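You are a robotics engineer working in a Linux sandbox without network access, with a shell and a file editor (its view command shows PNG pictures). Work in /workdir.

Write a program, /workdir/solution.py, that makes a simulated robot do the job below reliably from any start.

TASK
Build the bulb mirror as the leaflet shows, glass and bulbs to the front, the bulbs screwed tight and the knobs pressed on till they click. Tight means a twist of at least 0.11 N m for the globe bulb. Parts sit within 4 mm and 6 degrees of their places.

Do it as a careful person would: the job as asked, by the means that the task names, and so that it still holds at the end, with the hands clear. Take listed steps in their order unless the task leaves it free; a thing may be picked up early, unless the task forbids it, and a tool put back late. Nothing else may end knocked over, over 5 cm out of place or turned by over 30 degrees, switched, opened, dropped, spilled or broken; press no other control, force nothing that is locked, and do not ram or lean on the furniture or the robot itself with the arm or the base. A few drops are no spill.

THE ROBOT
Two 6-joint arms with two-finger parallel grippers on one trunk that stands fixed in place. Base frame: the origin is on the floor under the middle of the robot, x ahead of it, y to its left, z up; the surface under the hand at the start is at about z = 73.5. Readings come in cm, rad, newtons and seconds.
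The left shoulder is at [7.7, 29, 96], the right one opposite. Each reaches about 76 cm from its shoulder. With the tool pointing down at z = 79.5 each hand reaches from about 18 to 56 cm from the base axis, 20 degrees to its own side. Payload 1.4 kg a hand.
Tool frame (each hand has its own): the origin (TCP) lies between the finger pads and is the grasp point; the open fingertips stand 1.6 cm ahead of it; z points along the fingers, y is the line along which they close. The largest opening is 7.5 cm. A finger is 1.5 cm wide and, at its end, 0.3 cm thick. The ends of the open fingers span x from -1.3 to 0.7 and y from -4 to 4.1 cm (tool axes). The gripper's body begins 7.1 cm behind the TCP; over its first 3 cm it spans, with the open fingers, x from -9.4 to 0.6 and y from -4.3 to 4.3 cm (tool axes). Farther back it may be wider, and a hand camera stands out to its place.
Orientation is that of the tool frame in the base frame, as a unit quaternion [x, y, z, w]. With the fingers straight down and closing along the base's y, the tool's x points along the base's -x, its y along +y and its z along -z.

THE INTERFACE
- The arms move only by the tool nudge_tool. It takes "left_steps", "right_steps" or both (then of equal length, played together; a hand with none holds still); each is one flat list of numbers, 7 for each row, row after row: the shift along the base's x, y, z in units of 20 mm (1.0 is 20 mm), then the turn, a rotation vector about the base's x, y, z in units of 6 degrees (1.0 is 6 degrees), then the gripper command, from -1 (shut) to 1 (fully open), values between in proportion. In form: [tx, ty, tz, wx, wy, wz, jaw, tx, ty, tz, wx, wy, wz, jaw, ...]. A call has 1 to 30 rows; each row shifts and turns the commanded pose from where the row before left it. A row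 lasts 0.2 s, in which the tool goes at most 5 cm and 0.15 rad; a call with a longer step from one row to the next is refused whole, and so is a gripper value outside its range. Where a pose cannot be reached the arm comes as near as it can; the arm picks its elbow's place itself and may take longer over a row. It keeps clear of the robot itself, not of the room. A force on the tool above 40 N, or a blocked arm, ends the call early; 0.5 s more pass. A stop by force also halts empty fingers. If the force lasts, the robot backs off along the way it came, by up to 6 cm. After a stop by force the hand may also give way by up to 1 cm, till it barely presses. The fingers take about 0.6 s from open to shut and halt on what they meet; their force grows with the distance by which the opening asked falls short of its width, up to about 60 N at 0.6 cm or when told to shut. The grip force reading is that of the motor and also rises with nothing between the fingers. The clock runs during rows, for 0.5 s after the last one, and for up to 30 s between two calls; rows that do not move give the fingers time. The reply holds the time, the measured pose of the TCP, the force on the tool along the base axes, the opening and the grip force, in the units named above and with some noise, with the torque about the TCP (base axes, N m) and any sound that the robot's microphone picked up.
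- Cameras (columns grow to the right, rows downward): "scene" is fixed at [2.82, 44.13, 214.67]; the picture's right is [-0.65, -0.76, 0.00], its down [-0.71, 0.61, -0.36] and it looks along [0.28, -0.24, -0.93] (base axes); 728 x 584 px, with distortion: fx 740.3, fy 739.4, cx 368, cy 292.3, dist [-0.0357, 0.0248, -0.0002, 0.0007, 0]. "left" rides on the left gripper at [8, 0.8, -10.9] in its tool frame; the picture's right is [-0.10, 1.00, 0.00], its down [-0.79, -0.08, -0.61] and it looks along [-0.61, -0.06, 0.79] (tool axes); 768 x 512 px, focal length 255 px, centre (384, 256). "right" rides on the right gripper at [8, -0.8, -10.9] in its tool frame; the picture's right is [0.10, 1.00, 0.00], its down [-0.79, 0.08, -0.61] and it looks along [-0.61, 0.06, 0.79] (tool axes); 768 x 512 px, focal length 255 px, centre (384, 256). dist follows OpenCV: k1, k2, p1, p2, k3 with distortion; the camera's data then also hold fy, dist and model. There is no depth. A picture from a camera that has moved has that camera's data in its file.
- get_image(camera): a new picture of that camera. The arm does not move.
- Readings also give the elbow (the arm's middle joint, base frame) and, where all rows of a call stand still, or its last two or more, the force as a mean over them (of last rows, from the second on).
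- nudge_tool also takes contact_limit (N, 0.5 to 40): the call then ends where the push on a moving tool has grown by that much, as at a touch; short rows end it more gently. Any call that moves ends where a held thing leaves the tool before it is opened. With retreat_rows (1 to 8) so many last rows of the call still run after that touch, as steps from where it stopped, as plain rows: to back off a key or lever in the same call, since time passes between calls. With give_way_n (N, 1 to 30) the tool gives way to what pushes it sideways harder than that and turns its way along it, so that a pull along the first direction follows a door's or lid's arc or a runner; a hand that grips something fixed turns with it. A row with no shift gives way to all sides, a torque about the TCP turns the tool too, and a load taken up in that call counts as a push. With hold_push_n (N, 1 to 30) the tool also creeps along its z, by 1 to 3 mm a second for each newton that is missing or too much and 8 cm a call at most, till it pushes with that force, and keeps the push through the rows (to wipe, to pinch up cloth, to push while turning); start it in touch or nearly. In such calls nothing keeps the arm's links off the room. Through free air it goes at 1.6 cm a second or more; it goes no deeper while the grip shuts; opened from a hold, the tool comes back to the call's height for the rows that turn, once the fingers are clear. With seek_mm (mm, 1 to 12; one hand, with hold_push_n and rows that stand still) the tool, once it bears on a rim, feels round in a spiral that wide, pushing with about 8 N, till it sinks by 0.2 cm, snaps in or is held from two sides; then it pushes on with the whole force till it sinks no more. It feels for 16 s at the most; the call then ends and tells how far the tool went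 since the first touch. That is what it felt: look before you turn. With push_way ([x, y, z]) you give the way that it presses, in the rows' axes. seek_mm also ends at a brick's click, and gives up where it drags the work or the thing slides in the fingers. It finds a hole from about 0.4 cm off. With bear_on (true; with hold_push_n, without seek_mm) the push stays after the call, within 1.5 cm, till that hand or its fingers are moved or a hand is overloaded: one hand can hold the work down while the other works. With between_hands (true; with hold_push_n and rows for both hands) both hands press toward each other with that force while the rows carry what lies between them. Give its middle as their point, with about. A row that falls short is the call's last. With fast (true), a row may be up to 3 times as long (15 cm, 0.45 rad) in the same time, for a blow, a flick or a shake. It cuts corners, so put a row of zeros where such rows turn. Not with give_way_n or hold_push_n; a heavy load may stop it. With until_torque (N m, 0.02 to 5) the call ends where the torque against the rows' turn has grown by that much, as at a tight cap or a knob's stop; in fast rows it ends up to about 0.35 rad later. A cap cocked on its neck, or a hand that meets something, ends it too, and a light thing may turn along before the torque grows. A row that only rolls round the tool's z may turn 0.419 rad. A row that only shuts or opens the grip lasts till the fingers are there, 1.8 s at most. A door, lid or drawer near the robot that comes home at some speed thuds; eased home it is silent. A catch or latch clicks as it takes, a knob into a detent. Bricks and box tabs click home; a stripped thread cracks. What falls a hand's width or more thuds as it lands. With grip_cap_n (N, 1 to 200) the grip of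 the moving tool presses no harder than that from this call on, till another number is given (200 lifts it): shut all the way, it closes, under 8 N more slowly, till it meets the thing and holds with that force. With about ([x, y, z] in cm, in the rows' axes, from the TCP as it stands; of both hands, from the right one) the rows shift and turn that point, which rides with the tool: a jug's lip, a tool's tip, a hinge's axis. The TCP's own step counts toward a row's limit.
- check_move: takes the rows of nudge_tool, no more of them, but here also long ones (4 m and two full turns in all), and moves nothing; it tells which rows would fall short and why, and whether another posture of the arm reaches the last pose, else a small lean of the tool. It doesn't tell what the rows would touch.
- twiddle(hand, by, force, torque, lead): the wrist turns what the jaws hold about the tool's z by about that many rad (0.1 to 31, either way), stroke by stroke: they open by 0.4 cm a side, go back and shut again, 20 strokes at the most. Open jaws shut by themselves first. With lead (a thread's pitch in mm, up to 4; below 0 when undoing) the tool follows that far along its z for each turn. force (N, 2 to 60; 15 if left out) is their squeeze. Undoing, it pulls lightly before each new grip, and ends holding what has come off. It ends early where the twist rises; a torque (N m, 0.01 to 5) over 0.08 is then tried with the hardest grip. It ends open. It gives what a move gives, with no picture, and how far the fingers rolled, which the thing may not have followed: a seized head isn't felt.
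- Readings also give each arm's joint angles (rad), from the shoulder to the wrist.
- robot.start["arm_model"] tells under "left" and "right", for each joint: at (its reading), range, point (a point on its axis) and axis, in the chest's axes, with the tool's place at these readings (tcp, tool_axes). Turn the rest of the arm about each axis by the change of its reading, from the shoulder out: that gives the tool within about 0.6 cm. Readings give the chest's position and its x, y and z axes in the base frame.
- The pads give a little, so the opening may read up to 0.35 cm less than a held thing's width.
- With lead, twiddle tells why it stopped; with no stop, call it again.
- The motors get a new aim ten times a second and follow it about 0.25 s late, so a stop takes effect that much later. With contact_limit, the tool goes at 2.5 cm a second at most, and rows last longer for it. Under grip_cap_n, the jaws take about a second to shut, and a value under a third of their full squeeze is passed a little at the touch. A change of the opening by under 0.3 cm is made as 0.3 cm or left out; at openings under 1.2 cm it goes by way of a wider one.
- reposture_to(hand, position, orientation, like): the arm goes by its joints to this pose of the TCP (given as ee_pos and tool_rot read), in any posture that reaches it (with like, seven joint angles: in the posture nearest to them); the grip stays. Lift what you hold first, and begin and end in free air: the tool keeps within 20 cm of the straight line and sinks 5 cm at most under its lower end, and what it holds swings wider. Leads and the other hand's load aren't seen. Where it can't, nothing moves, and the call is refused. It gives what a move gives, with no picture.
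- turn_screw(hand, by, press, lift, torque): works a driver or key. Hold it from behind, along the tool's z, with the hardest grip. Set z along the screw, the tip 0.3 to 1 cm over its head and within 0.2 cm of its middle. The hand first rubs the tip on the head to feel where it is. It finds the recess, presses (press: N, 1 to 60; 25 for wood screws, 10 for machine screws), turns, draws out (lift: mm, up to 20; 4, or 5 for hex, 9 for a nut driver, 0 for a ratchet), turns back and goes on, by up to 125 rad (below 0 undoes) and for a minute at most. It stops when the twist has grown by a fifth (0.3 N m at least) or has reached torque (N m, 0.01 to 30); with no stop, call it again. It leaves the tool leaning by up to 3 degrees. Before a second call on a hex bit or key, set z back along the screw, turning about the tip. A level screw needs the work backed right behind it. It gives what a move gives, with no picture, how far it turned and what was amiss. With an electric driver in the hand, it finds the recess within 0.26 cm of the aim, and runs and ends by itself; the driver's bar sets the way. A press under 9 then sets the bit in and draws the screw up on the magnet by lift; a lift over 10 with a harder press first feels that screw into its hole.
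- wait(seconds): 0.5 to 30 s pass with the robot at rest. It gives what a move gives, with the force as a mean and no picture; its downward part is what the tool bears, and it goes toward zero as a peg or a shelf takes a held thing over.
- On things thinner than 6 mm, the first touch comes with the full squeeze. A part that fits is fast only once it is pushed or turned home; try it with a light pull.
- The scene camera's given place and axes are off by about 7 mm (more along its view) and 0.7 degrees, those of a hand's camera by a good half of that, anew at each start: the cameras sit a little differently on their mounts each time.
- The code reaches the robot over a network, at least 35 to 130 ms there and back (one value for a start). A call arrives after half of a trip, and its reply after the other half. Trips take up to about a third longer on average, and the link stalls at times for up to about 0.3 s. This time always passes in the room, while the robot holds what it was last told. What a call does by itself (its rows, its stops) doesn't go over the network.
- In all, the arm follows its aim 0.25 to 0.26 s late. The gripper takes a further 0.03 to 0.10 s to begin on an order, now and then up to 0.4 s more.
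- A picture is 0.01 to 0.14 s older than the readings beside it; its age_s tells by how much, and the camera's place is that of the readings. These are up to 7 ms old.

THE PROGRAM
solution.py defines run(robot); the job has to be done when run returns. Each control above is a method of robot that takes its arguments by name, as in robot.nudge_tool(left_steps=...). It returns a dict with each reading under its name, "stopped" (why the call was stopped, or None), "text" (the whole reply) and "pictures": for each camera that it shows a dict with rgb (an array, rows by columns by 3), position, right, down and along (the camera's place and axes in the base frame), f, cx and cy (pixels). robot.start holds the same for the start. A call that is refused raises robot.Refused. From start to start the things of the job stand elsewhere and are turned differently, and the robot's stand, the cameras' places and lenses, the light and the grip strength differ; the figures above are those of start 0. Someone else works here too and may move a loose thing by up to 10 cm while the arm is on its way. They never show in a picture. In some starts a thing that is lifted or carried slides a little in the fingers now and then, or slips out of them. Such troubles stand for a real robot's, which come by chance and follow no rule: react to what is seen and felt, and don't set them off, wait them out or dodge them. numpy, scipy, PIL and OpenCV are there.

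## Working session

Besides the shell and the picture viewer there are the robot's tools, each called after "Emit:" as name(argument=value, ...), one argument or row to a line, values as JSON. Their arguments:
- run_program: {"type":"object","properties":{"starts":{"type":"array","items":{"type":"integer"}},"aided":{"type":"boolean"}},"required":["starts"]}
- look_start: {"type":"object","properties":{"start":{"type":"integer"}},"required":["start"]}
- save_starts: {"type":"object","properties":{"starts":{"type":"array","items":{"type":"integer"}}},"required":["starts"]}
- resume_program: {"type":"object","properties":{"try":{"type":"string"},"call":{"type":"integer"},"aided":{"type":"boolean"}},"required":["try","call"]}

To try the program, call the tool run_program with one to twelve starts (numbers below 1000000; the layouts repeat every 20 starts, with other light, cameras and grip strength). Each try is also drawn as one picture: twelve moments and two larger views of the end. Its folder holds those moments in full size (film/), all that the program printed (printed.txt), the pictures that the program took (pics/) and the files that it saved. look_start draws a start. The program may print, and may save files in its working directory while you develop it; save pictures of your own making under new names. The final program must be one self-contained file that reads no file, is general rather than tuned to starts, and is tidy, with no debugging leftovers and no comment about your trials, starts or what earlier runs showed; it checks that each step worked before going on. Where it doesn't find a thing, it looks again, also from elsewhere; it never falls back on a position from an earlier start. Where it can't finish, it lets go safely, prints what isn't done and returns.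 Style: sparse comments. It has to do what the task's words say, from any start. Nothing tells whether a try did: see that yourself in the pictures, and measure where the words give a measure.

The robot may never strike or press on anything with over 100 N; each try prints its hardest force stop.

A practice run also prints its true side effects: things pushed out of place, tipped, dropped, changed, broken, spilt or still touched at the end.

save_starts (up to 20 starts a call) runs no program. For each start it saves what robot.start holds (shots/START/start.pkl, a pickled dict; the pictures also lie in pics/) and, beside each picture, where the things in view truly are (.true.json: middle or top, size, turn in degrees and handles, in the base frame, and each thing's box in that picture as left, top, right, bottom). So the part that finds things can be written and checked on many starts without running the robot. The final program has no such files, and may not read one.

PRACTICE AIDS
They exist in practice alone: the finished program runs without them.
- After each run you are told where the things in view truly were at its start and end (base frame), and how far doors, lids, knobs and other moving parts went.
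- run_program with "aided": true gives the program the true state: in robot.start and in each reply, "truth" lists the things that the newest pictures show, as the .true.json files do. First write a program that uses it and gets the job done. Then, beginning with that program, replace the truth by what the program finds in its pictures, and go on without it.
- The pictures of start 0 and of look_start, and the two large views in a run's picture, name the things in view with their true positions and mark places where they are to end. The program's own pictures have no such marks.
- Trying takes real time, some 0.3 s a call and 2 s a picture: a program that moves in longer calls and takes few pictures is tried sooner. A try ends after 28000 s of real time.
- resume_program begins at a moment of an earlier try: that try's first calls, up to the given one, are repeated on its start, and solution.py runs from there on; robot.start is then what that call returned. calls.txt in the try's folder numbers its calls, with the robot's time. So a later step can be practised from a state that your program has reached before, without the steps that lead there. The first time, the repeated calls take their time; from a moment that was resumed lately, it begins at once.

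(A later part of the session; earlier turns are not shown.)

```bash
cd /workdir; cat src/a_geom.py src/b_shape.py src/c_see.py
```

```text
"""Builds the bulb mirror with two arms, guided by the hand cameras. Lengths are in cm."""
import itertools

import cv2
import numpy as np
from scipy.spatial.distance import cdist
from scipy.spatial.transform import Rotation

DEG = np.pi / 180
X, Y, Z = np.eye(3)
EYE = np.eye(4)
TABLE = 73.5


class Failed(Exception):
    """A step could not be done."""


class Blocked(Failed):
    """An arm cannot get somewhere."""


class NoPlan(Failed):
    """No grasp or place serves."""


class Bumped(Failed):
    """An arm has met something unforeseen."""


class Hopeless(Exception):
    """It isn't safe or possible to go on."""


# ---------------------------------------------------------------- poses

def norm(v):
    return np.linalg.norm(v, axis=-1)


def unit(v):
    v = np.asarray(v, float)
    return v / np.maximum(norm(v), 1e-12)[..., None]


def move(x, y=None, z=None):
    p = np.asarray(x, float) if y is None else np.stack(np.broadcast_arrays(x, y, z), -1)
    T = np.broadcast_to(EYE, p.shape[:-1] + (4, 4)).copy()
    T[..., :3, 3] = p
    return T


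def turn(axis, angle):
    c, s = np.cos(angle), np.sin(angle)
    i, j = (axis + 1) % 3, (axis + 2) % 3
    T = np.broadcast_to(EYE, np.shape(c) + (4, 4)).copy()
    T[..., i, i], T[..., i, j], T[..., j, i], T[..., j, j] = c, -s, s, c
    return T


def rx(degrees):
    return turn(0, np.multiply(degrees, DEG))


def ry(degrees):
    return turn(1, np.multiply(degrees, DEG))


def rz(degrees):
    return turn(2, np.multiply(degrees, DEG))


def frame(R, p):
    T = move(p)
    T[..., :3, :3] = R
    return T


def inv(T):
    R = np.swapaxes(T[..., :3, :3], -1, -2)
    return frame(R, -(R @ T[..., :3, 3:])[..., 0])


def apply(T, points):
    return np.asarray(points, float) @ np.swapaxes(T[..., :3, :3], -1, -2) + T[..., :3, 3]


def exp6(d):
    half = cv2.Rodrigues(np.array(d[3:], float) / 2)[0]
    return frame(half @ half, half @ d[:3])


def log6(T):
    return np.r_[T[:3, 3], Rotation.from_matrix(T[:3, :3]).as_rotvec()]


def difference(T, T0):
    """Shift and turn, in the base's axes, that take T0 to T."""
    return np.r_[T[:3, 3] - T0[:3, 3], Rotation.from_matrix(T[:3, :3] @ T0[:3, :3].T).as_rotvec()]


def adjoint(T):
    R = T[:3, :3]
    return np.block([[R, np.cross(T[:3, 3], R.T).T], [np.zeros((3, 3)), R]])


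def spread(shift, degrees):
    return np.r_[np.broadcast_to(shift, 3), np.broadcast_to(degrees, 3) * DEG]


def heading(v):
    return np.arctan2(v[..., 1], v[..., 0]) / DEG


def level(T):
    return move(*T[:2, 3], TABLE) @ rz(heading(T[:3, 0]))


def planar(T):
    """Place and heading on the table, scaled so that equal errors matter about equally."""
    return np.stack([T[..., 0, 3], T[..., 1, 3], heading(T[..., :3, 0]) / 3.5], -1)


def wrap(degrees, period=360):
    return (degrees + period / 2) % period - period / 2


def grid(*axes):
    return [a.ravel() for a in np.meshgrid(*[np.asarray(a, float) for a in axes], indexing='ij')]


def tool(p, yaw=0, pitch=0, roll=0):
    """Tool pose at p: pitch 0 points down, 90 along the yaw with the camera underneath."""
    return move(p) @ rz(yaw) @ ry(180 - np.asarray(pitch)) @ rz(roll)


# ---------------------------------------------------------------- arm kinematics

LOW = np.array([-2.583, -1.536, 0.035, -1.536, 0.035, -2.059])
HIGH = np.array([3.019, 2.059, 3.054, 1.536, 3.107, 2.059])
UPPER, FORE, FORE_BEND = 26.4, np.hypot(24.5, 6), np.arctan2(6, 24.5)
FLANGE = move(16.63, 0, -4.4) @ ry(90)
LINKS = [move(2, 0, 0), move(0, 0, UPPER), move(24.5, 0, 6), move(7.4, 0, 0)]


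def chain(side, q):
    """Frames of the six joints and of the tool."""
    C = [move(6, 30 * side, 96) @ turn(2, -side * q[..., 0])]
    C.append(C[-1] @ LINKS[0] @ turn(1, q[..., 1]))
    C.append(C[-1] @ LINKS[1] @ turn(1, q[..., 2] - np.pi / 2))
    C.append(C[-1] @ LINKS[2] @ turn(1, q[..., 3]))
    C.append(C[-1] @ LINKS[3] @ turn(2, side * (q[..., 4] - np.pi / 2)))
    C.append(C[-1] @ turn(0, -side * q[..., 5]))
    return np.stack(C + [C[-1] @ FLANGE], -3)


def forward(side, q):
    return chain(side, q)[..., 6, :, :]


def inverse(side, T):
    """Joint angles for tool poses; NaN where the arm is too short."""
    W = T @ inv(FLANGE)
    w = W[..., :3, 3] - (6, 30 * side, 96)
    azimuth = np.arctan2(w[..., 1], w[..., 0])
    M = turn(2, -azimuth) @ W
    dip = np.arctan2(-M[..., 2, 0], M[..., 0, 0])
    x = np.hypot(w[..., 0], w[..., 1]) - 2 - 7.4 * np.cos(dip)
    z = w[..., 2] + 7.4 * np.sin(dip)
    d = np.hypot(x, z)
    with np.errstate(invalid='ignore', divide='ignore'):
        q2 = np.pi / 2 - np.arctan2(z, x) - np.arccos((UPPER ** 2 + d * d - FORE ** 2) / (2 * UPPER * d))
        q3 = np.pi - np.arccos((UPPER ** 2 + FORE ** 2 - d * d) / (2 * UPPER * FORE)) + FORE_BEND
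        q4 = wrap(dip - q2 - q3 + np.pi / 2, 2 * np.pi)
    q5 = side * np.arcsin(np.clip(M[..., 1, 0], -1, 1)) + np.pi / 2
    return np.stack([-side * azimuth, q2, q3, q4, q5, -side * np.arctan2(-M[..., 1, 2], M[..., 1, 1])], -1)


def joint_room(q):
    """Degrees to the nearest joint limit or to a straight elbow."""
    room = np.minimum(q - LOW, HIGH - q).min(-1)
    return np.nan_to_num(np.minimum(room, (q[..., 2] - 0.55) / 2), nan=-9) / DEG


def joint_twists(side, C):
    """Motion about the origin that each joint causes, as a 6 x 6 matrix."""
    axes = np.array([-side * C[0, :3, 2], C[1, :3, 1], C[2, :3, 1], C[3, :3, 1],
                     side * C[4, :3, 2], -side * C[5, :3, 0]])
    return np.vstack([np.cross(C[:6, :3, 3], axes).T, axes.T])


def levers(C):
    """Level distances from the shoulder, elbow and wrist to the hand, on which gravity pulls."""
    hand = C[..., 5, :3, 3] + 5 * C[..., 5, :3, 0]
    reach = ((hand[..., None, :] - C[..., :6, :3, 3]) * C[..., :1, :3, 0]).sum(-1)
    return (reach - (0, 30, 25, 7, 0, 0)) * (0, 1, 1, 1, 0, 0)


# ---------------------------------------------------------------- shapes of the things

class Shape:
    """Edges that a camera can match, and rounded boxes that hide or obstruct."""

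    def __init__(self):
        self.creases, self.flanks, self.balls, self.solids, self.groups = [], [], [], [], 0

    def line(self, a, b, n1, n2=None, weight=1.0, trim=0.15):
        a, b = np.array(a, float), np.array(b, float)
        length, along = norm(b - a), unit(b - a)
        count = int(min(4 + length * 1.2, length * 4 + 1))
        self.groups += 1
        for u in trim + (length - 2 * trim) * (np.arange(count) + 0.5) / count:
            self.creases.append(np.r_[a + along * u, along, n1, n1 if n2 is None else n2,
                                      weight, length / count, self.groups])

    def ring(self, T, radius, n1=(0, 1), n2=None, weight=1.0, count=18):
        """A circle about the z of T between two faces, whose normals are (radial, axial)."""
        n2 = n2 or n1
        for k in range(count):
            out, along, up, centre = (T @ rz(360 * k / count))[:3].T
            self.groups += k % (count // 2) == 0
            self.creases.append(np.r_[centre + out * radius, along, out * n1[0] + up * n1[1],
                                      out * n2[0] + up * n2[1], weight, 6.28 * radius / count, self.groups])

    def cone(self, T, r0, h0, r1, h1, weight=1.0):
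        length = np.hypot(h1 - h0, r1 - r0)
        count = int(length / 0.3 + 1.5)
        self.groups += 2
        for u in 0.1 + 0.8 * (np.arange(count) + 0.5) / count:
            self.flanks.append(np.r_[apply(T, Z * (h0 + (h1 - h0) * u)), T[:3, 2], r0 + (r1 - r0) * u,
                                     (r0 - r1) / (h1 - h0), weight, length / count, self.groups])

    def solid(self, low, high, rounding=0.0):
        low, high = np.array(low, float), np.array(high, float)
        self.solids.append(np.r_[(low + high) / 2, np.maximum((high - low) / 2 - rounding, 0), rounding])

    def box(self, low, high, weight=1.0):
        self.solid(low, high)
        axes = np.eye(3)
        for k, si, sj in itertools.product(range(3), (-1, 1), (-1, 1)):
            i, j = (k + 1) % 3, (k + 2) % 3
            a = np.array(low, float)
            a[i], a[j] = (low, high)[si > 0][i], (low, high)[sj > 0][j]
            self.line(a, a + axes[k] * (high[k] - low[k]), axes[i] * si, axes[j] * sj, weight)

    def outline(self, T, half_x, half_y, weight=1.0, trim=0.3):
        corners = apply(T, np.array([(-1, -1, 0), (1, -1, 0), (1, 1, 0), (-1, 1, 0)]) * (half_x, half_y, 0))
        for k in range(4):
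            self.line(corners[k - 1], corners[k], T[:3, 2], None, weight, trim)

    def finish(self):
        self.creases = np.reshape(self.creases, (-1, 15))
        self.flanks = np.reshape(self.flanks, (-1, 11))
        self.solids = np.reshape(self.solids, (-1, 7))
        probes = []
        for s in self.solids:
            steps = [np.linspace(-h, h, int(h / 1.3 + 2) if h > 0.25 else 1) for h in s[3:6]]
            points = np.stack(grid(*steps), 1)
            points = points[(abs(abs(points) - s[3:6]) < 0.26).sum(1) >= 2]
            probes += [np.r_[s[:3] + p, s[6]] for p in points]
        self.probes = np.reshape(probes, (-1, 4))
        return self

    def edges(self, eye):
        """Rows of point, tangent, weight, spacing and group of the edges that face the eye."""
        E = self.creases
        sight = unit(eye - E[:, :3])
        facing = np.maximum((sight * E[:, 6:9]).sum(1), (sight * E[:, 9:12]).sum(1))
        rows = [np.c_[E[:, :6], E[:, 12:]][facing > 0.1]]
        F = self.flanks
        axis = F[:, 3:6]
        height = ((eye - F[:, :3]) * axis).sum(1)
        radial = eye - F[:, :3] - height[:, None] * axis
        cos = ((F[:, 6] - F[:, 7] * height) / (norm(radial) + 1e-9))[:, None]
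        for sign in (0, 1):
            sin = (2 * sign - 1) * np.sqrt(np.maximum(1 - cos ** 2, 0))
            out = unit(radial) * cos + np.cross(axis, unit(radial)) * sin
            rows.append(np.c_[F[:, :3] + out * F[:, 6:7], unit(axis - out * F[:, 7:8]), F[:, 8:10],
                              F[:, 10] - sign][abs(cos[:, 0]) < 0.9])
        for radius in self.balls:
            a, k = unit(eye), np.arange(36)
            u = unit(np.cross(a, (0.3, 0.5, 0.81)))
            out = u * np.cos(k * np.pi / 18)[:, None] + np.cross(a, u) * np.sin(k * np.pi / 18)[:, None]
            sin = min(radius / norm(eye), 0.99)
            points = radius * (a * sin + out * np.sqrt(1 - sin ** 2))
            rows.append(np.c_[points, np.cross(a, out), np.tile((1, radius * 0.17), (36, 1)),
                              self.groups + 1 + k // 12][points[:, 2] > -0.85 * radius])
        return np.vstack(rows)


BASE_TOP, POCKET_X, POCKET_Y, POCKET_DEPTH = 2.97, 10.5, 2.2, 2.2
SHAFT_X, SHAFT_Y, SHAFT_TOP = 3.95, -3.0, 4.1
POST_TOP, STUD_TOP, GROOVE_Y = 18.2, 23.1, 0.4
PANE_WIDTH, PANE_HEIGHT = 18.4, 15.9
MOUTH, BULB_TIP, BULB_RADIUS = -2.8, 4.4, 2.0
SOCKETS = {'post': [move(0, MOUTH, z) @ rx(90) for z in (6.8, 14.4)],
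           'rail': [move(x, MOUTH, 0) @ rx(90) for x in (-4, 4)]}
TRAY_FLOOR = 0.4
NESTS = [move(x, y, 4.98) for y in (-5.5, 2.0) for x in (7.4, 0, -7.4)]
PIVOT = move(0, 0, -3.8)
PANE_SLOT = move(0, 11.5, 0.7)


def add_sockets(s, kind):
    for T in SOCKETS[kind]:
        s.ring(T, 1.13, (0, 1), (1, 0), 0.7)
        s.ring(T @ move(0, 0, -0.2), 0.68, weight=0.5, count=14)
        s.solid(T[:3, 3] - (1.1, 0, 1.1), T[:3, 3] + (1.1, 1.5, 1.1), 0.6)


def base_shape():
    s = Shape()
    s.box((-14.5, -6, 0), (14.5, 6, BASE_TOP))
    for sign in (-1, 1):
        s.outline(move(sign * POCKET_X, POCKET_Y, BASE_TOP - 0.14), 1.82, 1.52)
        s.cone(move(sign * SHAFT_X, SHAFT_Y, 0), 0.3, BASE_TOP, 0.3, SHAFT_TOP - 0.15, 0.3)
    return s.finish()


def post_shape():
    s = Shape()
    s.box((-1.8, -1.5, 0), (1.8, 1.5, POST_TOP))
    s.cone(EYE, 0.46, POST_TOP, 0.46, STUD_TOP - 0.3)
    s.solid((-0.45, -0.45, POST_TOP), (0.45, 0.45, STUD_TOP), 0.3)
    add_sockets(s, 'post')
    return s.finish()


def rail_shape():
    s = Shape()
    s.box((-12.3, -1.5, -1.8), (12.3, 1.5, 1.8))
    add_sockets(s, 'rail')
    for x, flip in itertools.product((-POCKET_X, POCKET_X), (0, 180)):
        s.ring(move(x, 0, 0) @ rx(flip) @ move(0, 0, 1.65), 0.5, weight=0.5, count=12)
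    return s.finish()


def pane_shape():
    s = Shape()
    s.box((-PANE_WIDTH / 2, -0.2, 0), (PANE_WIDTH / 2, 0.2, PANE_HEIGHT), 0.7)
    return s.finish()


def bulb_shape():
    s = Shape()
    s.balls.append(BULB_RADIUS)
    s.cone(EYE, 0.65, 0.3 - BULB_TIP, 0.65, -2.7, 1.5)
    s.cone(EYE, 0.68, -2.65, 1.0, -1.8)
    s.solid(-np.full(3, BULB_RADIUS), np.full(3, BULB_RADIUS), BULB_RADIUS)
    s.solid((-0.65, -0.65, -BULB_TIP), (0.65, 0.65, -1), 0.5)
    return s.finish()


def knob_shape():
    s = Shape()
    s.ring(move(0, 0, 1.82), 0.96)
    s.ring(EYE, 1.2, (1, 0), weight=0.5)
    s.cone(EYE, 1.2, 0, 1.2, 1.6)
    s.solid((-1.15, -1.15, 0), (1.15, 1.15, 1.8), 0.6)
    return s.finish()


def finial_shape():
    s = Shape()
    s.ring(EYE, 0.92, (1, 0), weight=0.5)
    s.cone(EYE, 0.92, 0, 0.92, 1.4)
    s.ring(move(0, 0, 2.5), 1.05, (1, 0.2), weight=0.7)
    s.ring(move(0, 0, 3.25), 0.58, weight=0.5, count=12)
    s.solid((-1, -1, 0), (1, 1, 3.3), 0.7)
    return s.finish()


def tray_shape(with_bulbs):
    s = Shape()
    s.outline(move(0, 0, 1.55), 12.95, 15.95, 0.4, 2.5)
    s.solid((-13, -16, -1), (13, 16, TRAY_FLOOR))
    for sign in (-1, 1):
        s.solid((sign * 12.7 - 0.3, -16, 0), (sign * 12.7 + 0.3, 16, 1.6))
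        s.solid((-13, sign * 15.7 - 0.3, 0), (13, sign * 15.7 + 0.3, 1.6))
    if with_bulbs:
        s.box((-9.9, -8.0, 0), (9.9, 4.5, 1.85), 0.5)
        s.box((-11.2, 9.8, 0), (11.2, 13.2, 2.6), 0.5)
    return s.finish()


def finger_shape(side, gap):
    """Outline of a hand's own fingers as its camera sees them."""
    s = Shape()
    strokes = [(-1, [(0.71, -0.2, 0.91), (0.67, -0.63, -1.35), (0.71, -2.34, -5.49)]),
               (1, [(0.66, 0.25, 1.03), (0.7, 0.67, -1.42), (0.62, 2.28, -5.05), (0.51, 2.37, -7.25)])]
    if gap > 7:
        strokes += [(-1, [(-0.62, 0.23, 0.59), (-5.85, -0.23, -4.69)]),
                    (1, [(-0.85, -0.06, 1.07), (-4.9, 0.22, -3.23)]),
                    (1, [(1.01, -1.44, -6.65), (0.99, -3.37, -6.64)]),
                    (0, [(0.27, -1.87, -7.25), (0.26, 0.2, -7.25)])]
    for finger, points in strokes:
        points = (np.array(points) + Y * finger * gap / 2) * (1, side, 1)
            s.line(a, b, X - Z)
    return s.finish()


SHAPES = {'base': base_shape(), 'post': post_shape(), 'rail': rail_shape(), 'pane': pane_shape(),
          'bulb': bulb_shape(), 'knob': knob_shape(), 'finial': finial_shape(),
          'frame tray': tray_shape(False), 'bulb tray': tray_shape(True)}
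SMALL = ('finial', 'knob', 'bulb')


def arm_spheres(gap):
    """Link, centre, radius and extra berth of spheres that cover an arm."""
    rows = [(1, 0, 0, z, 4.3, 1.2) for z in (0, 7, 14, 20, 26.4)]
    rows += [(2, x, 0, 6, 3.5, 1.2) for x in (2, 8, 14, 19)] + [(2, 24.5, 0, 5, 3.6, 1.2)]
< truncated lines 413-450 >
... = np.zeros((512, 768), np.uint8)
    tip = [(0.7, 0, 1.6), (0.7, 0.3, 1.6), (-1.3, 0, 1.6), (0.7, 0.67, -1.4), (0.7, 0, -1.4), (-3.2, 0, -1.4)]
    root = tip[3:] + [(0.7, 2.4, -5.1), (0.7, 2.5, -7.3), (0.7, 0, -7.3), (-8, 0, -6)]
    body = [(0.9, 4.5, -6.5), (0.9, 4.5, -10), (-2, 3, -16), (0.9, -4.5, -6.5), (0.9, -4.5, -10), (-2, -3, -16)]
    hulls = [(np.array(part) + Y * gap / 2) * (1, sign, 1) for part in (tip, root) for sign in (-1, 1)]
    for hull in hulls + [np.array(body)]:
        cv2.fillConvexPoly(mask, cv2.convexHull(project(mount, hull)[0].astype(np.int32)), 255)
    mask = cv2.dilate(mask, np.ones((7, 7)))
    mask[:3] = mask[-3:] = mask[:, :3] = mask[:, -3:] = 255
    return mask


def blocked(eye, points, boxes, pad):
    """Which points lie behind one of the boxes (rows: rotation, centre, half size, rounding)."""
    R, centre, half, rounding = boxes[:, :9].reshape(-1, 3, 3), boxes[:, 9:12], boxes[:, 12:15], boxes[:, 15]
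    length = norm(points - eye)
    ray = unit(points - eye) @ R + 1e-9
    start = (eye - centre)[:, None] @ R
    reach = (half + (rounding + pad)[:, None])[:, None]
    a, b = (-reach - start) / ray, (reach - start) / ray
    enter, leave = np.minimum(a, b).max(2), np.maximum(a, b).min(2)
    nearest = start - ray * (ray * start).sum(2, keepdims=True)
    inside = norm(nearest) < (norm(half) + rounding + pad)[:, None]
    deep = np.where(half.any(1)[:, None], enter, -(ray * start).sum(2) - 0.5 * rounding[:, None])
    return (inside & (enter < leave) & (leave > 0) & (deep < length - np.maximum(0.1, 4 * pad)[:, None])).any(0)


class View:
    """One picture of a hand camera."""

    def __init__(self, arm, rgb):
        self.arm, self.rgb, self.camera, self.matches = arm, rgb, None, {}
        self.image = cv2.GaussianBlur(np.sqrt(rgb.astype(np.float32) + 8) * 16, (0, 0), 0.6)
        self.mask = hand_mask(arm.mount, arm.gap)
        self.fields, self.tints = {}, None

    def tint(self, index):
        """How white, how warm or how dark each pixel is, whatever the light."""
        if self.tints is None:
            r, g, b = cv2.split(np.log(cv2.GaussianBlur(self.rgb.astype(np.float32), (0, 0), 0.9) + 12))
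            self.tints = np.min([r, g, b], 0), (r + g) / 2 - b, cv2.dilate(-np.max([r, g, b], 0), np.ones((3, 3)))
        return self.tints[index]

    def field(self, blur):
        """Edge strength and doubled edge angle, as a vector for each pixel."""
        if not self.fields:
            grey = self.image.mean(2, keepdims=True)
            image = grey + 2 * (self.image - grey)
            gx, gy = (cv2.Sobel(image, -1, *d) / 8 for d in ((1, 0), (0, 1)))
            v = np.stack([(gx * gx - gy * gy).mean(2), 2 * (gx * gy).mean(2)], 2)
            self.fields[0] = v / (norm(v) + 30)[..., None]
        if blur not in self.fields:
            self.fields[blur] = cv2.GaussianBlur(self.fields[0], (0, 0), blur)
        return self.fields[blur]

    def peaks(self, uv, normal, reach):
        """Offsets and strengths of the image's edges along the normals."""
        s = np.arange(-reach - 1, reach + 1.01, 0.5)
        along = normal[:, ::-1] * (-1, 1)
        spots = uv[:, None, None] + s[:, None, None] * normal[:, None, None]
        profile = sample(self.image, spots + np.arange(-1.5, 2)[:, None] * along[:, None, None]).mean(2)
        step = profile[:, 2:] - profile[:, :-2]
        grey = step.mean(2)
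        size = np.sqrt(grey ** 2 + 4 * ((step - grey[..., None]) ** 2).mean(2))
        a, b, c = size[:, :-2], size[:, 1:-1], size[:, 2:]
        strength = b * ((b >= a) & (b > c))
        offset = s[2:-2] + np.clip(0.25 * (a - c) / np.minimum(a - 2 * b + c, -1e-6), -0.3, 0.3)
        best = np.argsort(-strength, 1)[:, :4]
        strength = np.take_along_axis(strength, best, 1)
        return np.take_along_axis(offset, best, 1), strength ** 2 / (strength ** 2 + 30)


class Outline:
    """The edges of a shape as a camera, given in the shape's frame, should see them."""

    def __init__(self, rows, camera):
        P = rows[:, :3]
        self.uv, depth = project(camera, P)
        self.normal = unit((np.cross(P - camera[:3, 3], rows[:, 3:6]) @ camera[:3, :3])[:, :2])
        slope = (self.uv - CENTRE) / FOCAL
        pull = (camera[:3, :2].T - slope[:, :, None] * camera[:3, 2]) * (FOCAL / depth)[:, None, None]
        self.flow = np.concatenate([pull, np.cross(P[:, None], pull)], 2)
        self.J = (self.normal[:, :, None] * self.flow).sum(1)
        pixels = norm(project(camera, P + rows[:, 3:6] * rows[:, 7:8])[0] - self.uv)
        group = rows[:, 8].astype(int)
        # Points of one edge share their errors, so an edge counts as few measurements.
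        length = np.bincount(group, pixels)[group] + 1e-9
        self.count = rows[:, 6] * pixels / length * 3 * length / (length + 25)
        self.weight = rows[:, 6] * pixels / np.sqrt(1 + length / 40)
        self.noise = 0.4 ** 2 + (0.02 * FOCAL / depth) ** 2


def coarse_guesses(view, outline, root, rng):
    """Twists, in units of the prior's root, that put the outline on edges of the picture."""
    pick = rng.choice(len(outline.uv), 90, p=outline.weight / outline.weight.sum())
    flow, (nx, ny) = outline.flow[pick] @ root, outline.normal[pick].T
    doubled = np.stack([nx * nx - ny * ny, 2 * nx * ny], 1)
    scale = np.sqrt((flow ** 2).sum(1).mean(0))
    wide = norm(scale) > 10
    guesses = rng.normal(size=(8000 if wide else 2500, 6)) * 1.25
    for blur, keep in ((6.0, 120), (4.0, 80)) * int(wide) + ((3.0, 60), (2.0, 40), (1.2, 40)):
        spots = outline.uv[pick] + (flow @ guesses.T).transpose(2, 0, 1)
        score = (sample(view.field(blur), spots) * doubled).sum(2).mean(1)
        best = guesses[np.argsort(-score * np.exp(-0.012 * (guesses ** 2).sum(1)))[:keep]]
        guesses = np.repeat(best, 25, 0) + rng.normal(size=(keep * 25, 6)) * np.minimum(0.6 * blur / scale, 0.5)
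    chosen = []
    for guess in best:
        if all(norm((guess - other) * scale) > 4 for other in chosen):
            chosen.append(guess)
    return chosen[:4]


def refine(view, rows, camera, root, guess, widths):
    """Fits the edges from one guess; gives the score, the twist and the picture's information on it."""
    for width in widths:
        outline = Outline(rows, inv(exp6(root @ guess)) @ camera)
        offset, strength = view.peaks(outline.uv, outline.normal, np.ceil(2.2 * width))
        J, start, index = outline.J @ root, guess, np.arange(len(rows))
        for sigma in width * np.array([1, 0.85, 0.7, 0.6]):
            fit = strength * np.exp(-0.5 * ((offset - (J @ (guess - start))[:, None]) / sigma) ** 2)
            best = fit.argmax(1)
            trust, target = fit[index, best], offset[index, best] + J @ start
            w = trust * outline.count / outline.noise
            guess = np.linalg.solve(J.T @ (J * w[:, None]) + np.eye(6), J.T @ (w * target))
    evidence = outline.J.T @ (w * target)
    score = trust @ outline.weight / outline.weight.sum()
    return score, guess, outline.J.T @ (outline.J * w[:, None]), evidence


# ---------------------------------------------------------------- what is known

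class Thing:
    """A part or tray, placed in the frame of a hand, of another thing or of the robot's base."""

    def __init__(self, kind, shape=None):
        self.kind, self.shape = kind, shape or SHAPES[kind]
        self.parent, self.local, self.origin, self.slot, self.known = None, EYE, EYE, None, False

    def pose(self):
        return self.local if self.parent is None else self.parent.pose() @ self.local

    def jacobian(self, size):
        H = np.zeros((6, size)) if self.parent is None else self.parent.jacobian(size)
        H[:, self.slot] += adjoint(self.pose())
        return H

    def correct(self, d):
        self.local = self.local @ exp6(d)

    def boxes(self, T=None):
        T, solids = self.pose() if T is None else T, self.shape.solids
        return np.c_[np.tile(T[:3, :3].ravel(), (len(solids), 1)), apply(T, solids[:, :3]), solids[:, 3:]]


class Belief:
    """One Kalman filter over the errors of both arms and the poses of all things."""

    def __init__(self):
        self.P, self.arms, self.things = np.zeros((0, 0)), [], []
        self.rng = np.random.default_rng(1)

    def enrol(self, member, sigma):
        size = len(self.P)
        member.slot = slice(size, size + len(sigma))
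        self.P = np.pad(self.P, (0, len(sigma)))
        self.P[member.slot, member.slot] = np.diag(np.square(sigma))

    def add(self, kind, shape=None):
        thing = Thing(kind, shape)
        self.enrol(thing, np.zeros(6))
        self.things.append(thing)
        return thing

    def put(self, thing, parent, local, sigma, about=None):
        """Forgets where the thing was; sigma is in the axes of about, a frame of the parent."""
        thing.parent, thing.local, thing.known = parent, local, True
        self.P[thing.slot] = self.P[:, thing.slot] = 0
        self.loosen(thing, sigma, about)

    def loosen(self, thing, sigma, about=None):
        A = adjoint(inv(thing.local) @ (move(thing.local[:3, 3]) if about is None else about)) * sigma
        self.P[thing.slot, thing.slot] += A @ A.T

    def soften(self, share):
        """Takes back some certainty about the arms and about what lies on the table."""
        for arm in self.arms:
            self.P[arm.slot, arm.slot] += np.diag((share * arm.sigma) ** 2)
        for thing in self.things:
            if thing.known and thing.parent is None:
                self.loosen(thing, share * spread((2, 2, 0.2), (0.5, 0.5, 4)))

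    def adopt(self, thing, parent):
        """From now on a thing moves with what it lies on."""
        thing.parent, thing.local = parent, inv(parent.pose()) @ thing.pose()
        A = adjoint(inv(thing.local))
        self.P[thing.slot] -= A @ self.P[parent.slot]
        self.P[:, thing.slot] -= self.P[:, parent.slot] @ A.T

    def respin(self, thing, twin):
        """Swaps a thing's pose for one that looks the same."""
        A = adjoint(inv(twin))
        thing.local = thing.local @ twin
        self.P[thing.slot] = A @ self.P[thing.slot]
        self.P[:, thing.slot] = self.P[:, thing.slot] @ A.T

    def doubt(self, thing, other, point):
        """Covariance of a point of a thing against another thing or a hand."""
        H = thing.jacobian(len(self.P)) - other.jacobian(len(self.P))
        H = H[:3] + np.cross(H[3:].T, point).T
        return H @ self.P @ H.T

    def relative(self, thing, arm):
        """How the state moves the thing against the arm's camera, in the thing's frame."""
        size = len(self.P)
        return adjoint(inv(thing.pose())) @ (thing.jacobian(size) - arm.camera_jacobian(size))

    def update(self, H, information, evidence):
        PH = self.P @ H.T
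        gain = PH @ np.linalg.inv(np.eye(len(H)) + information @ H @ PH)
        step = gain @ evidence
        self.P -= gain @ information @ PH.T
        self.P = (self.P + self.P.T) / 2
        for member in self.arms + self.things:
            member.correct(step[member.slot])

    def visible(self, view, thing):
        arm, T = view.arm, thing.pose()
        camera = arm.camera()
        eye = camera[:3, 3]
        rows = thing.shape.edges(apply(inv(T), eye))
        points = apply(T, rows[:, :3])
        uv, depth = project(camera, points)
        keep = (depth > 2) & (depth < 70) & (abs(uv - CENTRE) < CENTRE - 3).all(1)
        if thing.kind == 'fingers':
            return rows[keep]
        keep &= (sample(view.mask, uv) == 0) & (points[:, 2] > TABLE + TRAY_FLOOR + 0.25)
        if keep.any():
            parts = [(t.boxes(), -0.12 if t is thing else -0.08 if t.parent is thing or t is thing.parent else 0.08)
                     for t in self.things if t.known]
            parts += [(other.blinds(), 0.15) for other in self.arms if other is not arm]
            pad = np.concatenate([np.full(len(boxes), pad) for boxes, pad in parts])
            keep[keep] = ~blocked(eye, points[keep], np.vstack([boxes for boxes, _ in parts]), pad)
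        return rows[keep]

    def match(self, view, thing):
        """Best fit of a thing in a picture, or None where too little of it is in view."""
        rows = self.visible(view, thing)
        if len(rows) < 10:
            return None
        camera = inv(thing.pose()) @ view.arm.camera()
        outline = Outline(rows, camera)
        if outline.weight.sum() < 18:
            return None
        H = self.relative(thing, view.arm)
        S = H @ self.P @ H.T + np.diag(spread(0.003, 0.01) ** 2)
        L = np.linalg.cholesky(S)
        flow = outline.flow.reshape(-1, 6) @ L
        root = L @ np.linalg.eigh(flow.T @ flow)[1]
        doubt = np.sqrt((flow ** 2).sum(1).mean())
        guesses = [np.zeros(6)] + (coarse_guesses(view, outline, root, self.rng) if doubt > 1.3 else [])
        fits = [refine(view, rows, camera, root, guess, (2.6, 1.6)) for guess in guesses]
        score, guess, information, evidence = max(fits, key=lambda f: f[0] * np.exp(-0.008 * f[1] @ f[1]))
        return Match(score, norm(guess), doubt, outline.weight.sum(), root @ guess, (H, information, evidence))

    def distinctness(self, view, thing):
        """How many times its doubt a thing lies from the nearest of its kind."""
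        place = thing.pose()[:3, 3]
        doubt = np.linalg.inv(self.doubt(thing, view.arm, place) + 0.01 * np.eye(3))
        gaps = [t.pose()[:3, 3] - place for t in self.things if t.known and t.kind == thing.kind and t is not thing]
        return np.sqrt(min([gap @ doubt @ gap for gap in gaps], default=999))

    def observe(self, view, things=None):
        """Corrects the belief by a picture, beginning with the things least in doubt; gives each thing's match."""
        eye, matches = view.arm.camera()[:3, 3], {}
        things = [t for t in things or self.things if t.known and norm(t.pose()[:3, 3] - eye) < 65]
        things.sort(key=lambda t: np.trace(self.doubt(t, view.arm, t.pose()[:3, 3])) + 0.05 / (1 + len(t.shape.probes)))
        for strict in (True, False):
            for thing in things:
                found = matches.get(thing)
                if (not found.good and found.doubt > 4) if found else self.distinctness(view, thing) > 4.5 + 3 * strict:
                    found = self.match(view, thing)
                    if found:
                        found.good &= not strict or found.doubt < 4 or found.score > 0.6 and found.size > 60
                        matches[thing] = found
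                    if found and found.good:
                        self.update(*found.measurement)
        view.camera = view.arm.camera()
        return matches


class Match:
    def __init__(self, score, surprise, doubt, size, twist, measurement):
        self.score, self.surprise, self.doubt, self.size = score, surprise, doubt, size
        self.twist, self.measurement = twist, measurement
        self.good = score > 0.4 + min(doubt, 20) / 150 and surprise < 5.5
```

```bash
cd /workdir; cat src/i_hands.py
```

```text
# ---------------------------------------------------------------- looking, picking and moving things

class Lost(Failed):
    """A thing is not where it was believed to be."""

    def __init__(self, thing, dropped=False):
        super().__init__(f'the {thing.kind} ' + ('has slipped from the fingers' if dropped else 'is not where it was'))
        self.thing, self.dropped = thing, dropped


GRIP = {'post': 55, 'rail': 55, 'pane': 55, 'bulb': 20, 'knob': 55, 'finial': 25}


def centred(local, thing):
    """A part's pose in the hand once the pads have squared it up."""
    axes = local[:3, :3]
    k = abs(axes[1]).argmax()
    if thing.kind not in SMALL:
        twist = np.cross(axes[:, k] * np.sign(axes[1, k]), Y)
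    else:
        twist = np.zeros(3) if thing.kind == 'bulb' else np.cross(axes[:, 2], unit(axes[:, 2] * (1, 0, 1)))
    local = exp6(np.r_[0, 0, 0, twist]) @ local
    return move(-Y * apply(local, centre_of(thing))[1]) @ local


def around(T, radius, heights):
    angle, z = grid(np.arange(8) * np.pi / 4, heights)
    return apply(T, np.c_[radius * np.cos(angle), radius * np.sin(angle), z])


class Hands(Planner):
    """Skills of the two hands."""

    def note(self, *words):
        pass

    def send(self, arm, path, **options):
        through = super().send(arm, path, **options)
        for hand in self.belief.arms:
            thing = self.held(hand)
            if thing and hand.gap < max(HANDLING[thing.kind].widths.min() - 0.7, 0.08):
                self.belief.put(thing, None, thing.pose(), spread(3, 30))
                raise Lost(thing, dropped=True)
        return through

    def sighted(self, view, thing, shifts=()):
        """Whether a thing shows in a picture, if need be after allowing for shifts (what, how much, about where)."""
        found = view.matches.get(thing)
        for shift in shifts:
            if found is None or found.good:
                break
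            before = self.belief.P.copy()
            self.belief.loosen(*shift)
            found = self.belief.match(view, thing)
            if found and found.good and found.score > 0.5:
                self.belief.update(*found.measurement)
                view.matches.update(self.belief.observe(view))
            else:
                self.belief.P = before
            found = view.matches.get(thing)
        return bool(found and found.good)

    def mirror_seen(self):
        """Whether the newest picture shows the mirror, perhaps a little off its place."""
        shifts = [(self.base, spread((k, k, 0.02), (0.1, 0.1, 4 * k))) for k in (0.3, 1.1)]
        parts = [t for t in self.mirror() if t in self.view.matches and t.kind in ('base', 'post', 'rail')]
        return any(self.view.matches[t].good for t in parts) or any(self.sighted(self.view, t, shifts) for t in parts)

    def spot(self, arm, thing):
        """Looks at a thing that lies on the table or is held."""
        view = self.look(arm)
        if thing is self.base:
            return self.mirror_seen()
        if isinstance(thing.parent, Arm):
            shifts = [(thing, spread((k, 0.02, k), (1, 8 * k, 1)), EYE) for k in (0.25, 0.7)]
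        else:
            shifts = [(t, spread((k, k, 0.03), (0.2, 0.2, 4 * k))) for k in (0.4, 1.2) for t in (thing.parent, thing) if t]
            if thing.kind == 'bulb' and thing.parent:
                shifts = [(thing, spread(0.02, (12, 12, 0)), thing.local @ PIVOT)] + shifts[::2]
        return self.sighted(view, thing, shifts)

    def sweep_boxes(self, arm, sweep):
        load = self.held(arm)
        return np.vstack([arm.boxes(q, 1) for q in sweep] + [load.boxes(arm.pose(q) @ load.local) for q in sweep if load])

    def watch(self, arm, points, sweep=(), near=(13, 24), rate=None):
        """Brings the arm's camera to bear on points, clear of the other arm's coming poses (joint readings)."""
        boxes = np.vstack([self.obstacles(arm)] + ([self.sweep_boxes(self.other(arm), sweep)] if len(sweep) else []))
        q, seen, eye = vantages(self, arm, points, boxes, self.obstacles(arm, sight=True), near)
        if not len(q) or seen.max() == 0:
            return False
        sight = eye - points.mean(0)
        score = 3 * seen / seen.max() - norm(sight) / 12 - abs(q - arm.q).max(1) / 4 + (rate(unit(sight)) if rate else 0)
        for k in np.argsort(-score)[:3]:
            try:
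                self.go(arm, q[k])
                return True
            except Blocked:
                continue
        return False

    def park(self, arm):
        self.go(arm, tool((27, 42 * arm.side, 104), 20 * arm.side, 15))

    def make_way(self, arm, sweep):
        """Takes an idle arm out of the space that the other one is about to use."""
        if self.clearance(arm, arm.q, self.sweep_boxes(self.other(arm), sweep))[0] < 2.5 and not self.held(arm):
            self.park(arm)

    def travel(self, arm, T):
        """Moves a hand through free space, with the idle one out of its way."""
        if not joint_room(arm.solve(T)) > 1.5:
            raise Blocked(f'a place lies out of the {arm.name} arm\'s reach')
        self.make_way(self.other(arm), subdivide(arm.q, arm.solve(T), 15 * DEG)[1:])
        try:
            self.go(arm, T)
        except Blocked:
            if self.held(self.other(arm)):
                raise
            self.park(self.other(arm))
            self.go(arm, T)

    def close_in(self, arm, thing, grasp, opening):
        """Brings the open fingers round a thing, looking on the way."""
        self.grip(arm, opening)
        self.travel(arm, thing.pose() @ grasp @ move(0, 0, -4))
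        for back in (4, 2.4):
            expected = thing.pose() @ grasp
            if not self.spot(arm, thing) and back == 4:
                raise Lost(thing)
            if norm(difference(thing.pose() @ grasp, expected)[:3]) > 0.6:
                self.step(arm, thing.pose() @ grasp @ move(0, 0, -back))
            self.step(arm, thing.pose() @ grasp @ move(0, 0, -2.4 * (back == 4)))
        if norm(difference(thing.pose() @ grasp, arm.pose())[:3]) > 0.15:
            self.step(arm, thing.pose() @ grasp)

    def clasp(self, arm, thing, width):
        """Shuts the fingers on a part."""
        if not max(width - 0.5, 0.08) < self.grip(arm, 0, grip_cap_n=GRIP[thing.kind]) < width + 0.35:
            self.let_go(arm, max(width, arm.gap))
            raise Lost(thing)
        local = centred(inv(arm.pose()) @ thing.pose(), thing)
        self.belief.put(thing, arm, local, spread((0.12, 0.04, 0.12), (0.6, 2, 0.6)), EYE)

    def seize(self, arm, thing, index):
        how = HANDLING[thing.kind]
        self.close_in(arm, thing, how.grasps[index], how.widths[index] + SPARE[thing.kind])
        self.note('grasp', arm, thing, thing.pose() @ how.grasps[index])
        self.clasp(arm, thing, how.widths[index])

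    def pick(self, arm, thing, index):
        self.belief.respin(thing, HANDLING[thing.kind].twins[rate_picks(self, arm, thing)[:, index].argmax()])
        self.seize(arm, thing, index)
        thing.origin = thing.pose()
        arm.anchor()
        self.line(arm, move(Z * LIFT) @ arm.pose(), 0.8)
        self.spot(arm, thing)

    def let_go(self, arm, width, back=3.5):
        self.grip(arm, width + 0.9)
        arm.anchor()
        self.line(arm, arm.pose() @ move(0, 0, -back), 1.0)
        self.step_clear(arm, 0.7)

    def step_clear(self, arm, berth):
        """Draws an empty hand up or back until nothing is near it or between its fingers."""
        up, back = np.array([(0, 0), (0, 1.5), (1.5, 0), (0, 3), (3, 0), (2, 2), (0, 5), (5, 0), (4, 4), (8, 2)]).T
        ends = move(up[:, None] * Z) @ arm.pose() @ move(0, 0, -back)
        q, boxes = arm.solve(ends), self.obstacles(arm)
        free = np.minimum(self.clearance(arm, q, boxes, 0), self.clearance(arm, q, boxes))
        passing = self.clearance(arm, (q + arm.q) / 2, boxes)
        best = np.where(passing >= min(passing[0], 1) - 0.1, np.minimum(free, berth), -9).argmax()
        if free[best] > free[0] + 0.2:
            arm.anchor()
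            self.line(arm, ends[best])

    def hand_over(self, arm, thing, merit):
        """The other hand fetches a part and passes it to this one; gives this hand's grasp."""
        how, giver = HANDLING[thing.kind], self.other(arm)
        i, j, meeting = self.plan_handover(thing, arm, merit, rate_picks(self, giver, thing).max(0) - how.costs)
        self.pick(giver, thing, i)
        self.travel(giver, meeting @ inv(thing.local))
        self.spot(giver, thing)
        self.seize(arm, thing, j)
        self.let_go(giver, how.widths[i], 4)
        self.spot(arm, thing)
        return j

    def put_down(self, arm, thing, pose):
        """Lowers a part until it stands, and lets go."""
        self.travel(arm, move(Z * 2.5) @ pose @ inv(thing.local))
        self.spot(arm, thing)
        self.step(arm, move(Z * 0.9) @ pose @ inv(thing.local))
        arm.brace()
        rest = arm.force[2]
        for height in np.arange(0.5, -0.9, -0.3):
            self.step(arm, move(Z * height) @ pose @ inv(thing.local))
            if arm.force[2] - rest > 2.5:
                break
        self.relax(arm)
        self.belief.put(thing, None, move(*thing.pose()[:2, 3], pose[2, 3]) @ frame(pose[:3, :3], np.zeros(3)),
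                        spread((0.4, 0.4, 0.05), (0.3, 0.3, 2)))
        self.let_go(arm, arm.gap + 0.2)

    def relay(self, arm, thing, merit=None, avoid=()):
        carries = rate_picks(self, arm, thing).max(0) - HANDLING[thing.kind].costs
        index, pose = self.plan_relay(thing, arm, carries, merit, avoid)
        self.pick(arm, thing, index)
        self.put_down(arm, thing, pose)

    def fetch(self, arm, thing, merit):
        """Gets a part into a grasp of merit; gives that grasp's index."""
        for _ in range(3):
            ease = rate_picks(self, arm, thing).max(0)
            score = merit + np.where(ease > 0, ease / 2, -20)
            if score.max() > (max(merit.max() - 0.5, -2) if thing.kind in SMALL else -2):
                break
            if thing.kind not in SMALL:
                return self.hand_over(arm, thing, merit)
            try:
                self.relay(arm, thing, merit)
            except NoPlan:
                break
        if score.max() < -2:
            raise NoPlan(f'the {thing.kind} cannot be gripped as it has to be')
        self.pick(arm, thing, score.argmax())
        return score.argmax()

    def look_over(self, arm, thing, near=(16, 28)):
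        """Takes a good look at a thing from somewhere else."""
        probes = thing.shape.probes
        points = apply(thing.pose(), probes[:: len(probes) // 20 + 1, :3])
        self.watch(arm, np.vstack([points + Z * (0.3 + probes[0, 3]), around(move(points.mean(0)), 2.5, [1.5])]),
                   near=near, rate=lambda u: u[:, 2] + 0.3 * self.belief.rng.normal(size=len(u)))
        return self.spot(arm, thing)

    def haul(self, arm, thing, way):
        """Slides what the hand grips along the table, making up for the arm's give; tells whether the grip held."""
        arm.brace()
        hold, rest, width = inv(thing.pose()) @ arm.pose(), arm.force[2], arm.gap
        for poses in np.array_split(way, len(way) // 5 + 1) + [way[-1:]] * 4:
            left = difference(way[-1], thing.pose())
            if norm(left[:2]) < 0.35 and abs(left[5]) < 1.5 * DEG or norm(arm.force) > 24:
                break
            lift = move(Z * np.clip((arm.force[2] - rest + 1) / 25, -0.15, 0.3))
            arm.anchor()
            moved = self.trace(arm, lift @ poses @ inv(level(thing.pose())) @ arm.pose(), 1.2)
            self.note('haul', left, arm.force, arm.torque, arm.gap)
            if arm.gap < width / 2:
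                return False
            thing.local = level(arm.pose() @ inv(hold))
            if not moved:
                break
        self.relax(arm)
        thing.local = level(arm.pose() @ inv(hold))
        return True

    def unsettle(self, arm, thing, shift, degrees):
        """Takes the base or a tray to be only about where the hand has slid it."""
        self.belief.put(thing, None, thing.local, spread((0, 0, 0.05), 0.2))
        self.belief.loosen(thing, spread((shift, shift, 0), (0, 0, degrees)), move(arm.pose()[:3, 3]))

    def drag(self, thing, way):
        """Slides the bare base or a tray along the table, as far along the way as one grip allows."""
        handles, width = (wall_handles(), 2.25) if thing is self.base else (rim_handles(), 0.5)
        arm, handle, count = self.choose_handle(thing, way, *handles, width + 1.2)
        if count < min(4, len(way)):
            raise NoPlan(f'no hand can move the {thing.kind}')
        self.note('drag', arm.name, count, len(way))
        self.make_way(self.other(arm), arm.solve(way[:count:4] @ handle))
        self.close_in(arm, thing, handle, width + 1.3)
        if not max(width - 0.55, 0.05) < self.grip(arm, 0, grip_cap_n=55) < width + 0.45:
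            self.let_go(arm, width + 0.3)
            raise Lost(thing)
        doubt = 1 if self.haul(arm, thing, way[1:count]) else 3
        self.unsettle(arm, thing, 0.5 * doubt, 4 * doubt)
        self.let_go(arm, width + 0.3, 4)
        if not self.spot(arm, thing) and not self.look_over(arm, thing, (22, 32)):
            raise Lost(thing)

    def shove(self, k, length):
        """Pushes the base, with what stands on it, low down with the shut fingertips."""
        arm, handle, count = self.rate_push(level(self.base.pose()), k, length)
        self.note('shove', arm.name, PUSH_PLACES[k][:2, 3], k % 3, count)
        self.make_way(self.other(arm), arm.solve(self.base.pose() @ PUSH_ARCS[k, :count + 1:3] @ handle))
        self.close_in(arm, self.base, handle, 0)
        way = level(self.base.pose()) @ PUSH_ARCS[k, :count + 1]
        poses, tip = way @ PUSH_PLACES[k] @ inv(PUSH_PLACES[k] @ STANDOFF) @ handle, (-0.3, 0, 1.6)
        arm.brace()
        for part in np.array_split(poses, count // 5 + 1) + [poses[-1:]] * 3:
            arm.anchor()
            moved = self.trace(arm, part, 1.0)
            off = norm((apply(poses, tip) - apply(arm.pose(), tip))[:, :2])
            self.note('push', off.argmin(), off.min().round(2), apply(arm.pose(), tip)[2] - TABLE, arm.force)
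            if not moved or off[-1] < 0.3 or norm(arm.force) > 30:
                break
        self.base.local = way[off.argmin()]
        self.note('guess', planar(self.base.local) * (1, 1, 3.5))
        self.unsettle(arm, self.base, 0.4 + 0.02 * count, 1.5 + 0.25 * count)
        self.relax(arm)
        aside = move(-(self.base.local @ PUSH_PLACES[k])[:3, 0]) @ arm.pose()
        self.trace(arm, np.concatenate([between(arm.pose(), aside), between(aside, aside @ move(0, 0, -3.5))]))
        self.look(arm)
        if not self.look_over(arm, self.base, (22, 32)):
            raise Lost(self.base)
        self.note('truly', planar(self.base.local) * (1, 1, 3.5))

    def miss(self, thing, goal):
        """How far a held part's leading points lie beside their way home, and how far above home."""
        keys = HANDLING[thing.kind].keys
        offsets = apply(inv(goal) @ thing.pose(), keys) - keys
        return norm(offsets[:, :2]).max(), offsets[:, 2].mean()

    def carry_to(self, arm, thing, T, **options):
        tip = apply(thing.local, HANDLING[thing.kind].keys.mean(0))
        return self.step(arm, T @ inv(thing.local), tip, 0.25 if thing.kind in ('pane', 'rail') else 0.6, **options)

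    def press(self, arm, thing, goal, light, hard=None, floor=-1.2):
        """Feeds a part home until it resists with light newtons, or with hard ones once it is nearly there."""
        stroke, axis = HANDLING[thing.kind].stroke, goal()[:3, 2]
        rest, push, stiffness, self.sounds = arm.force @ axis, 0, 15, []
        arm.brace()
        for _ in range(40):
            height = self.miss(thing, goal())[1]
            limit = hard if hard and height < stroke - 0.35 else light
            if push > limit or height < floor:
                break
            stride = 0.35 if height > stroke - 0.9 else np.clip(height - 0.5, 0.3, 2.5)
            stride = min(stride, height - floor + 0.1)
            if push > 4:
                stride = np.clip(min(limit + 2 - push, 7) / stiffness, 0.12, 0.4)
            moved = self.carry_to(arm, thing, goal() @ move(0, 0, height - stride))
            stiffness = max(15, 0.7 * stiffness, (arm.force @ axis - rest - push) / stride)
            push = arm.force @ axis - rest
            self.note('press', arm, thing, goal(), push)
            if self.heard('snap', 'click') or not moved:
                break
```

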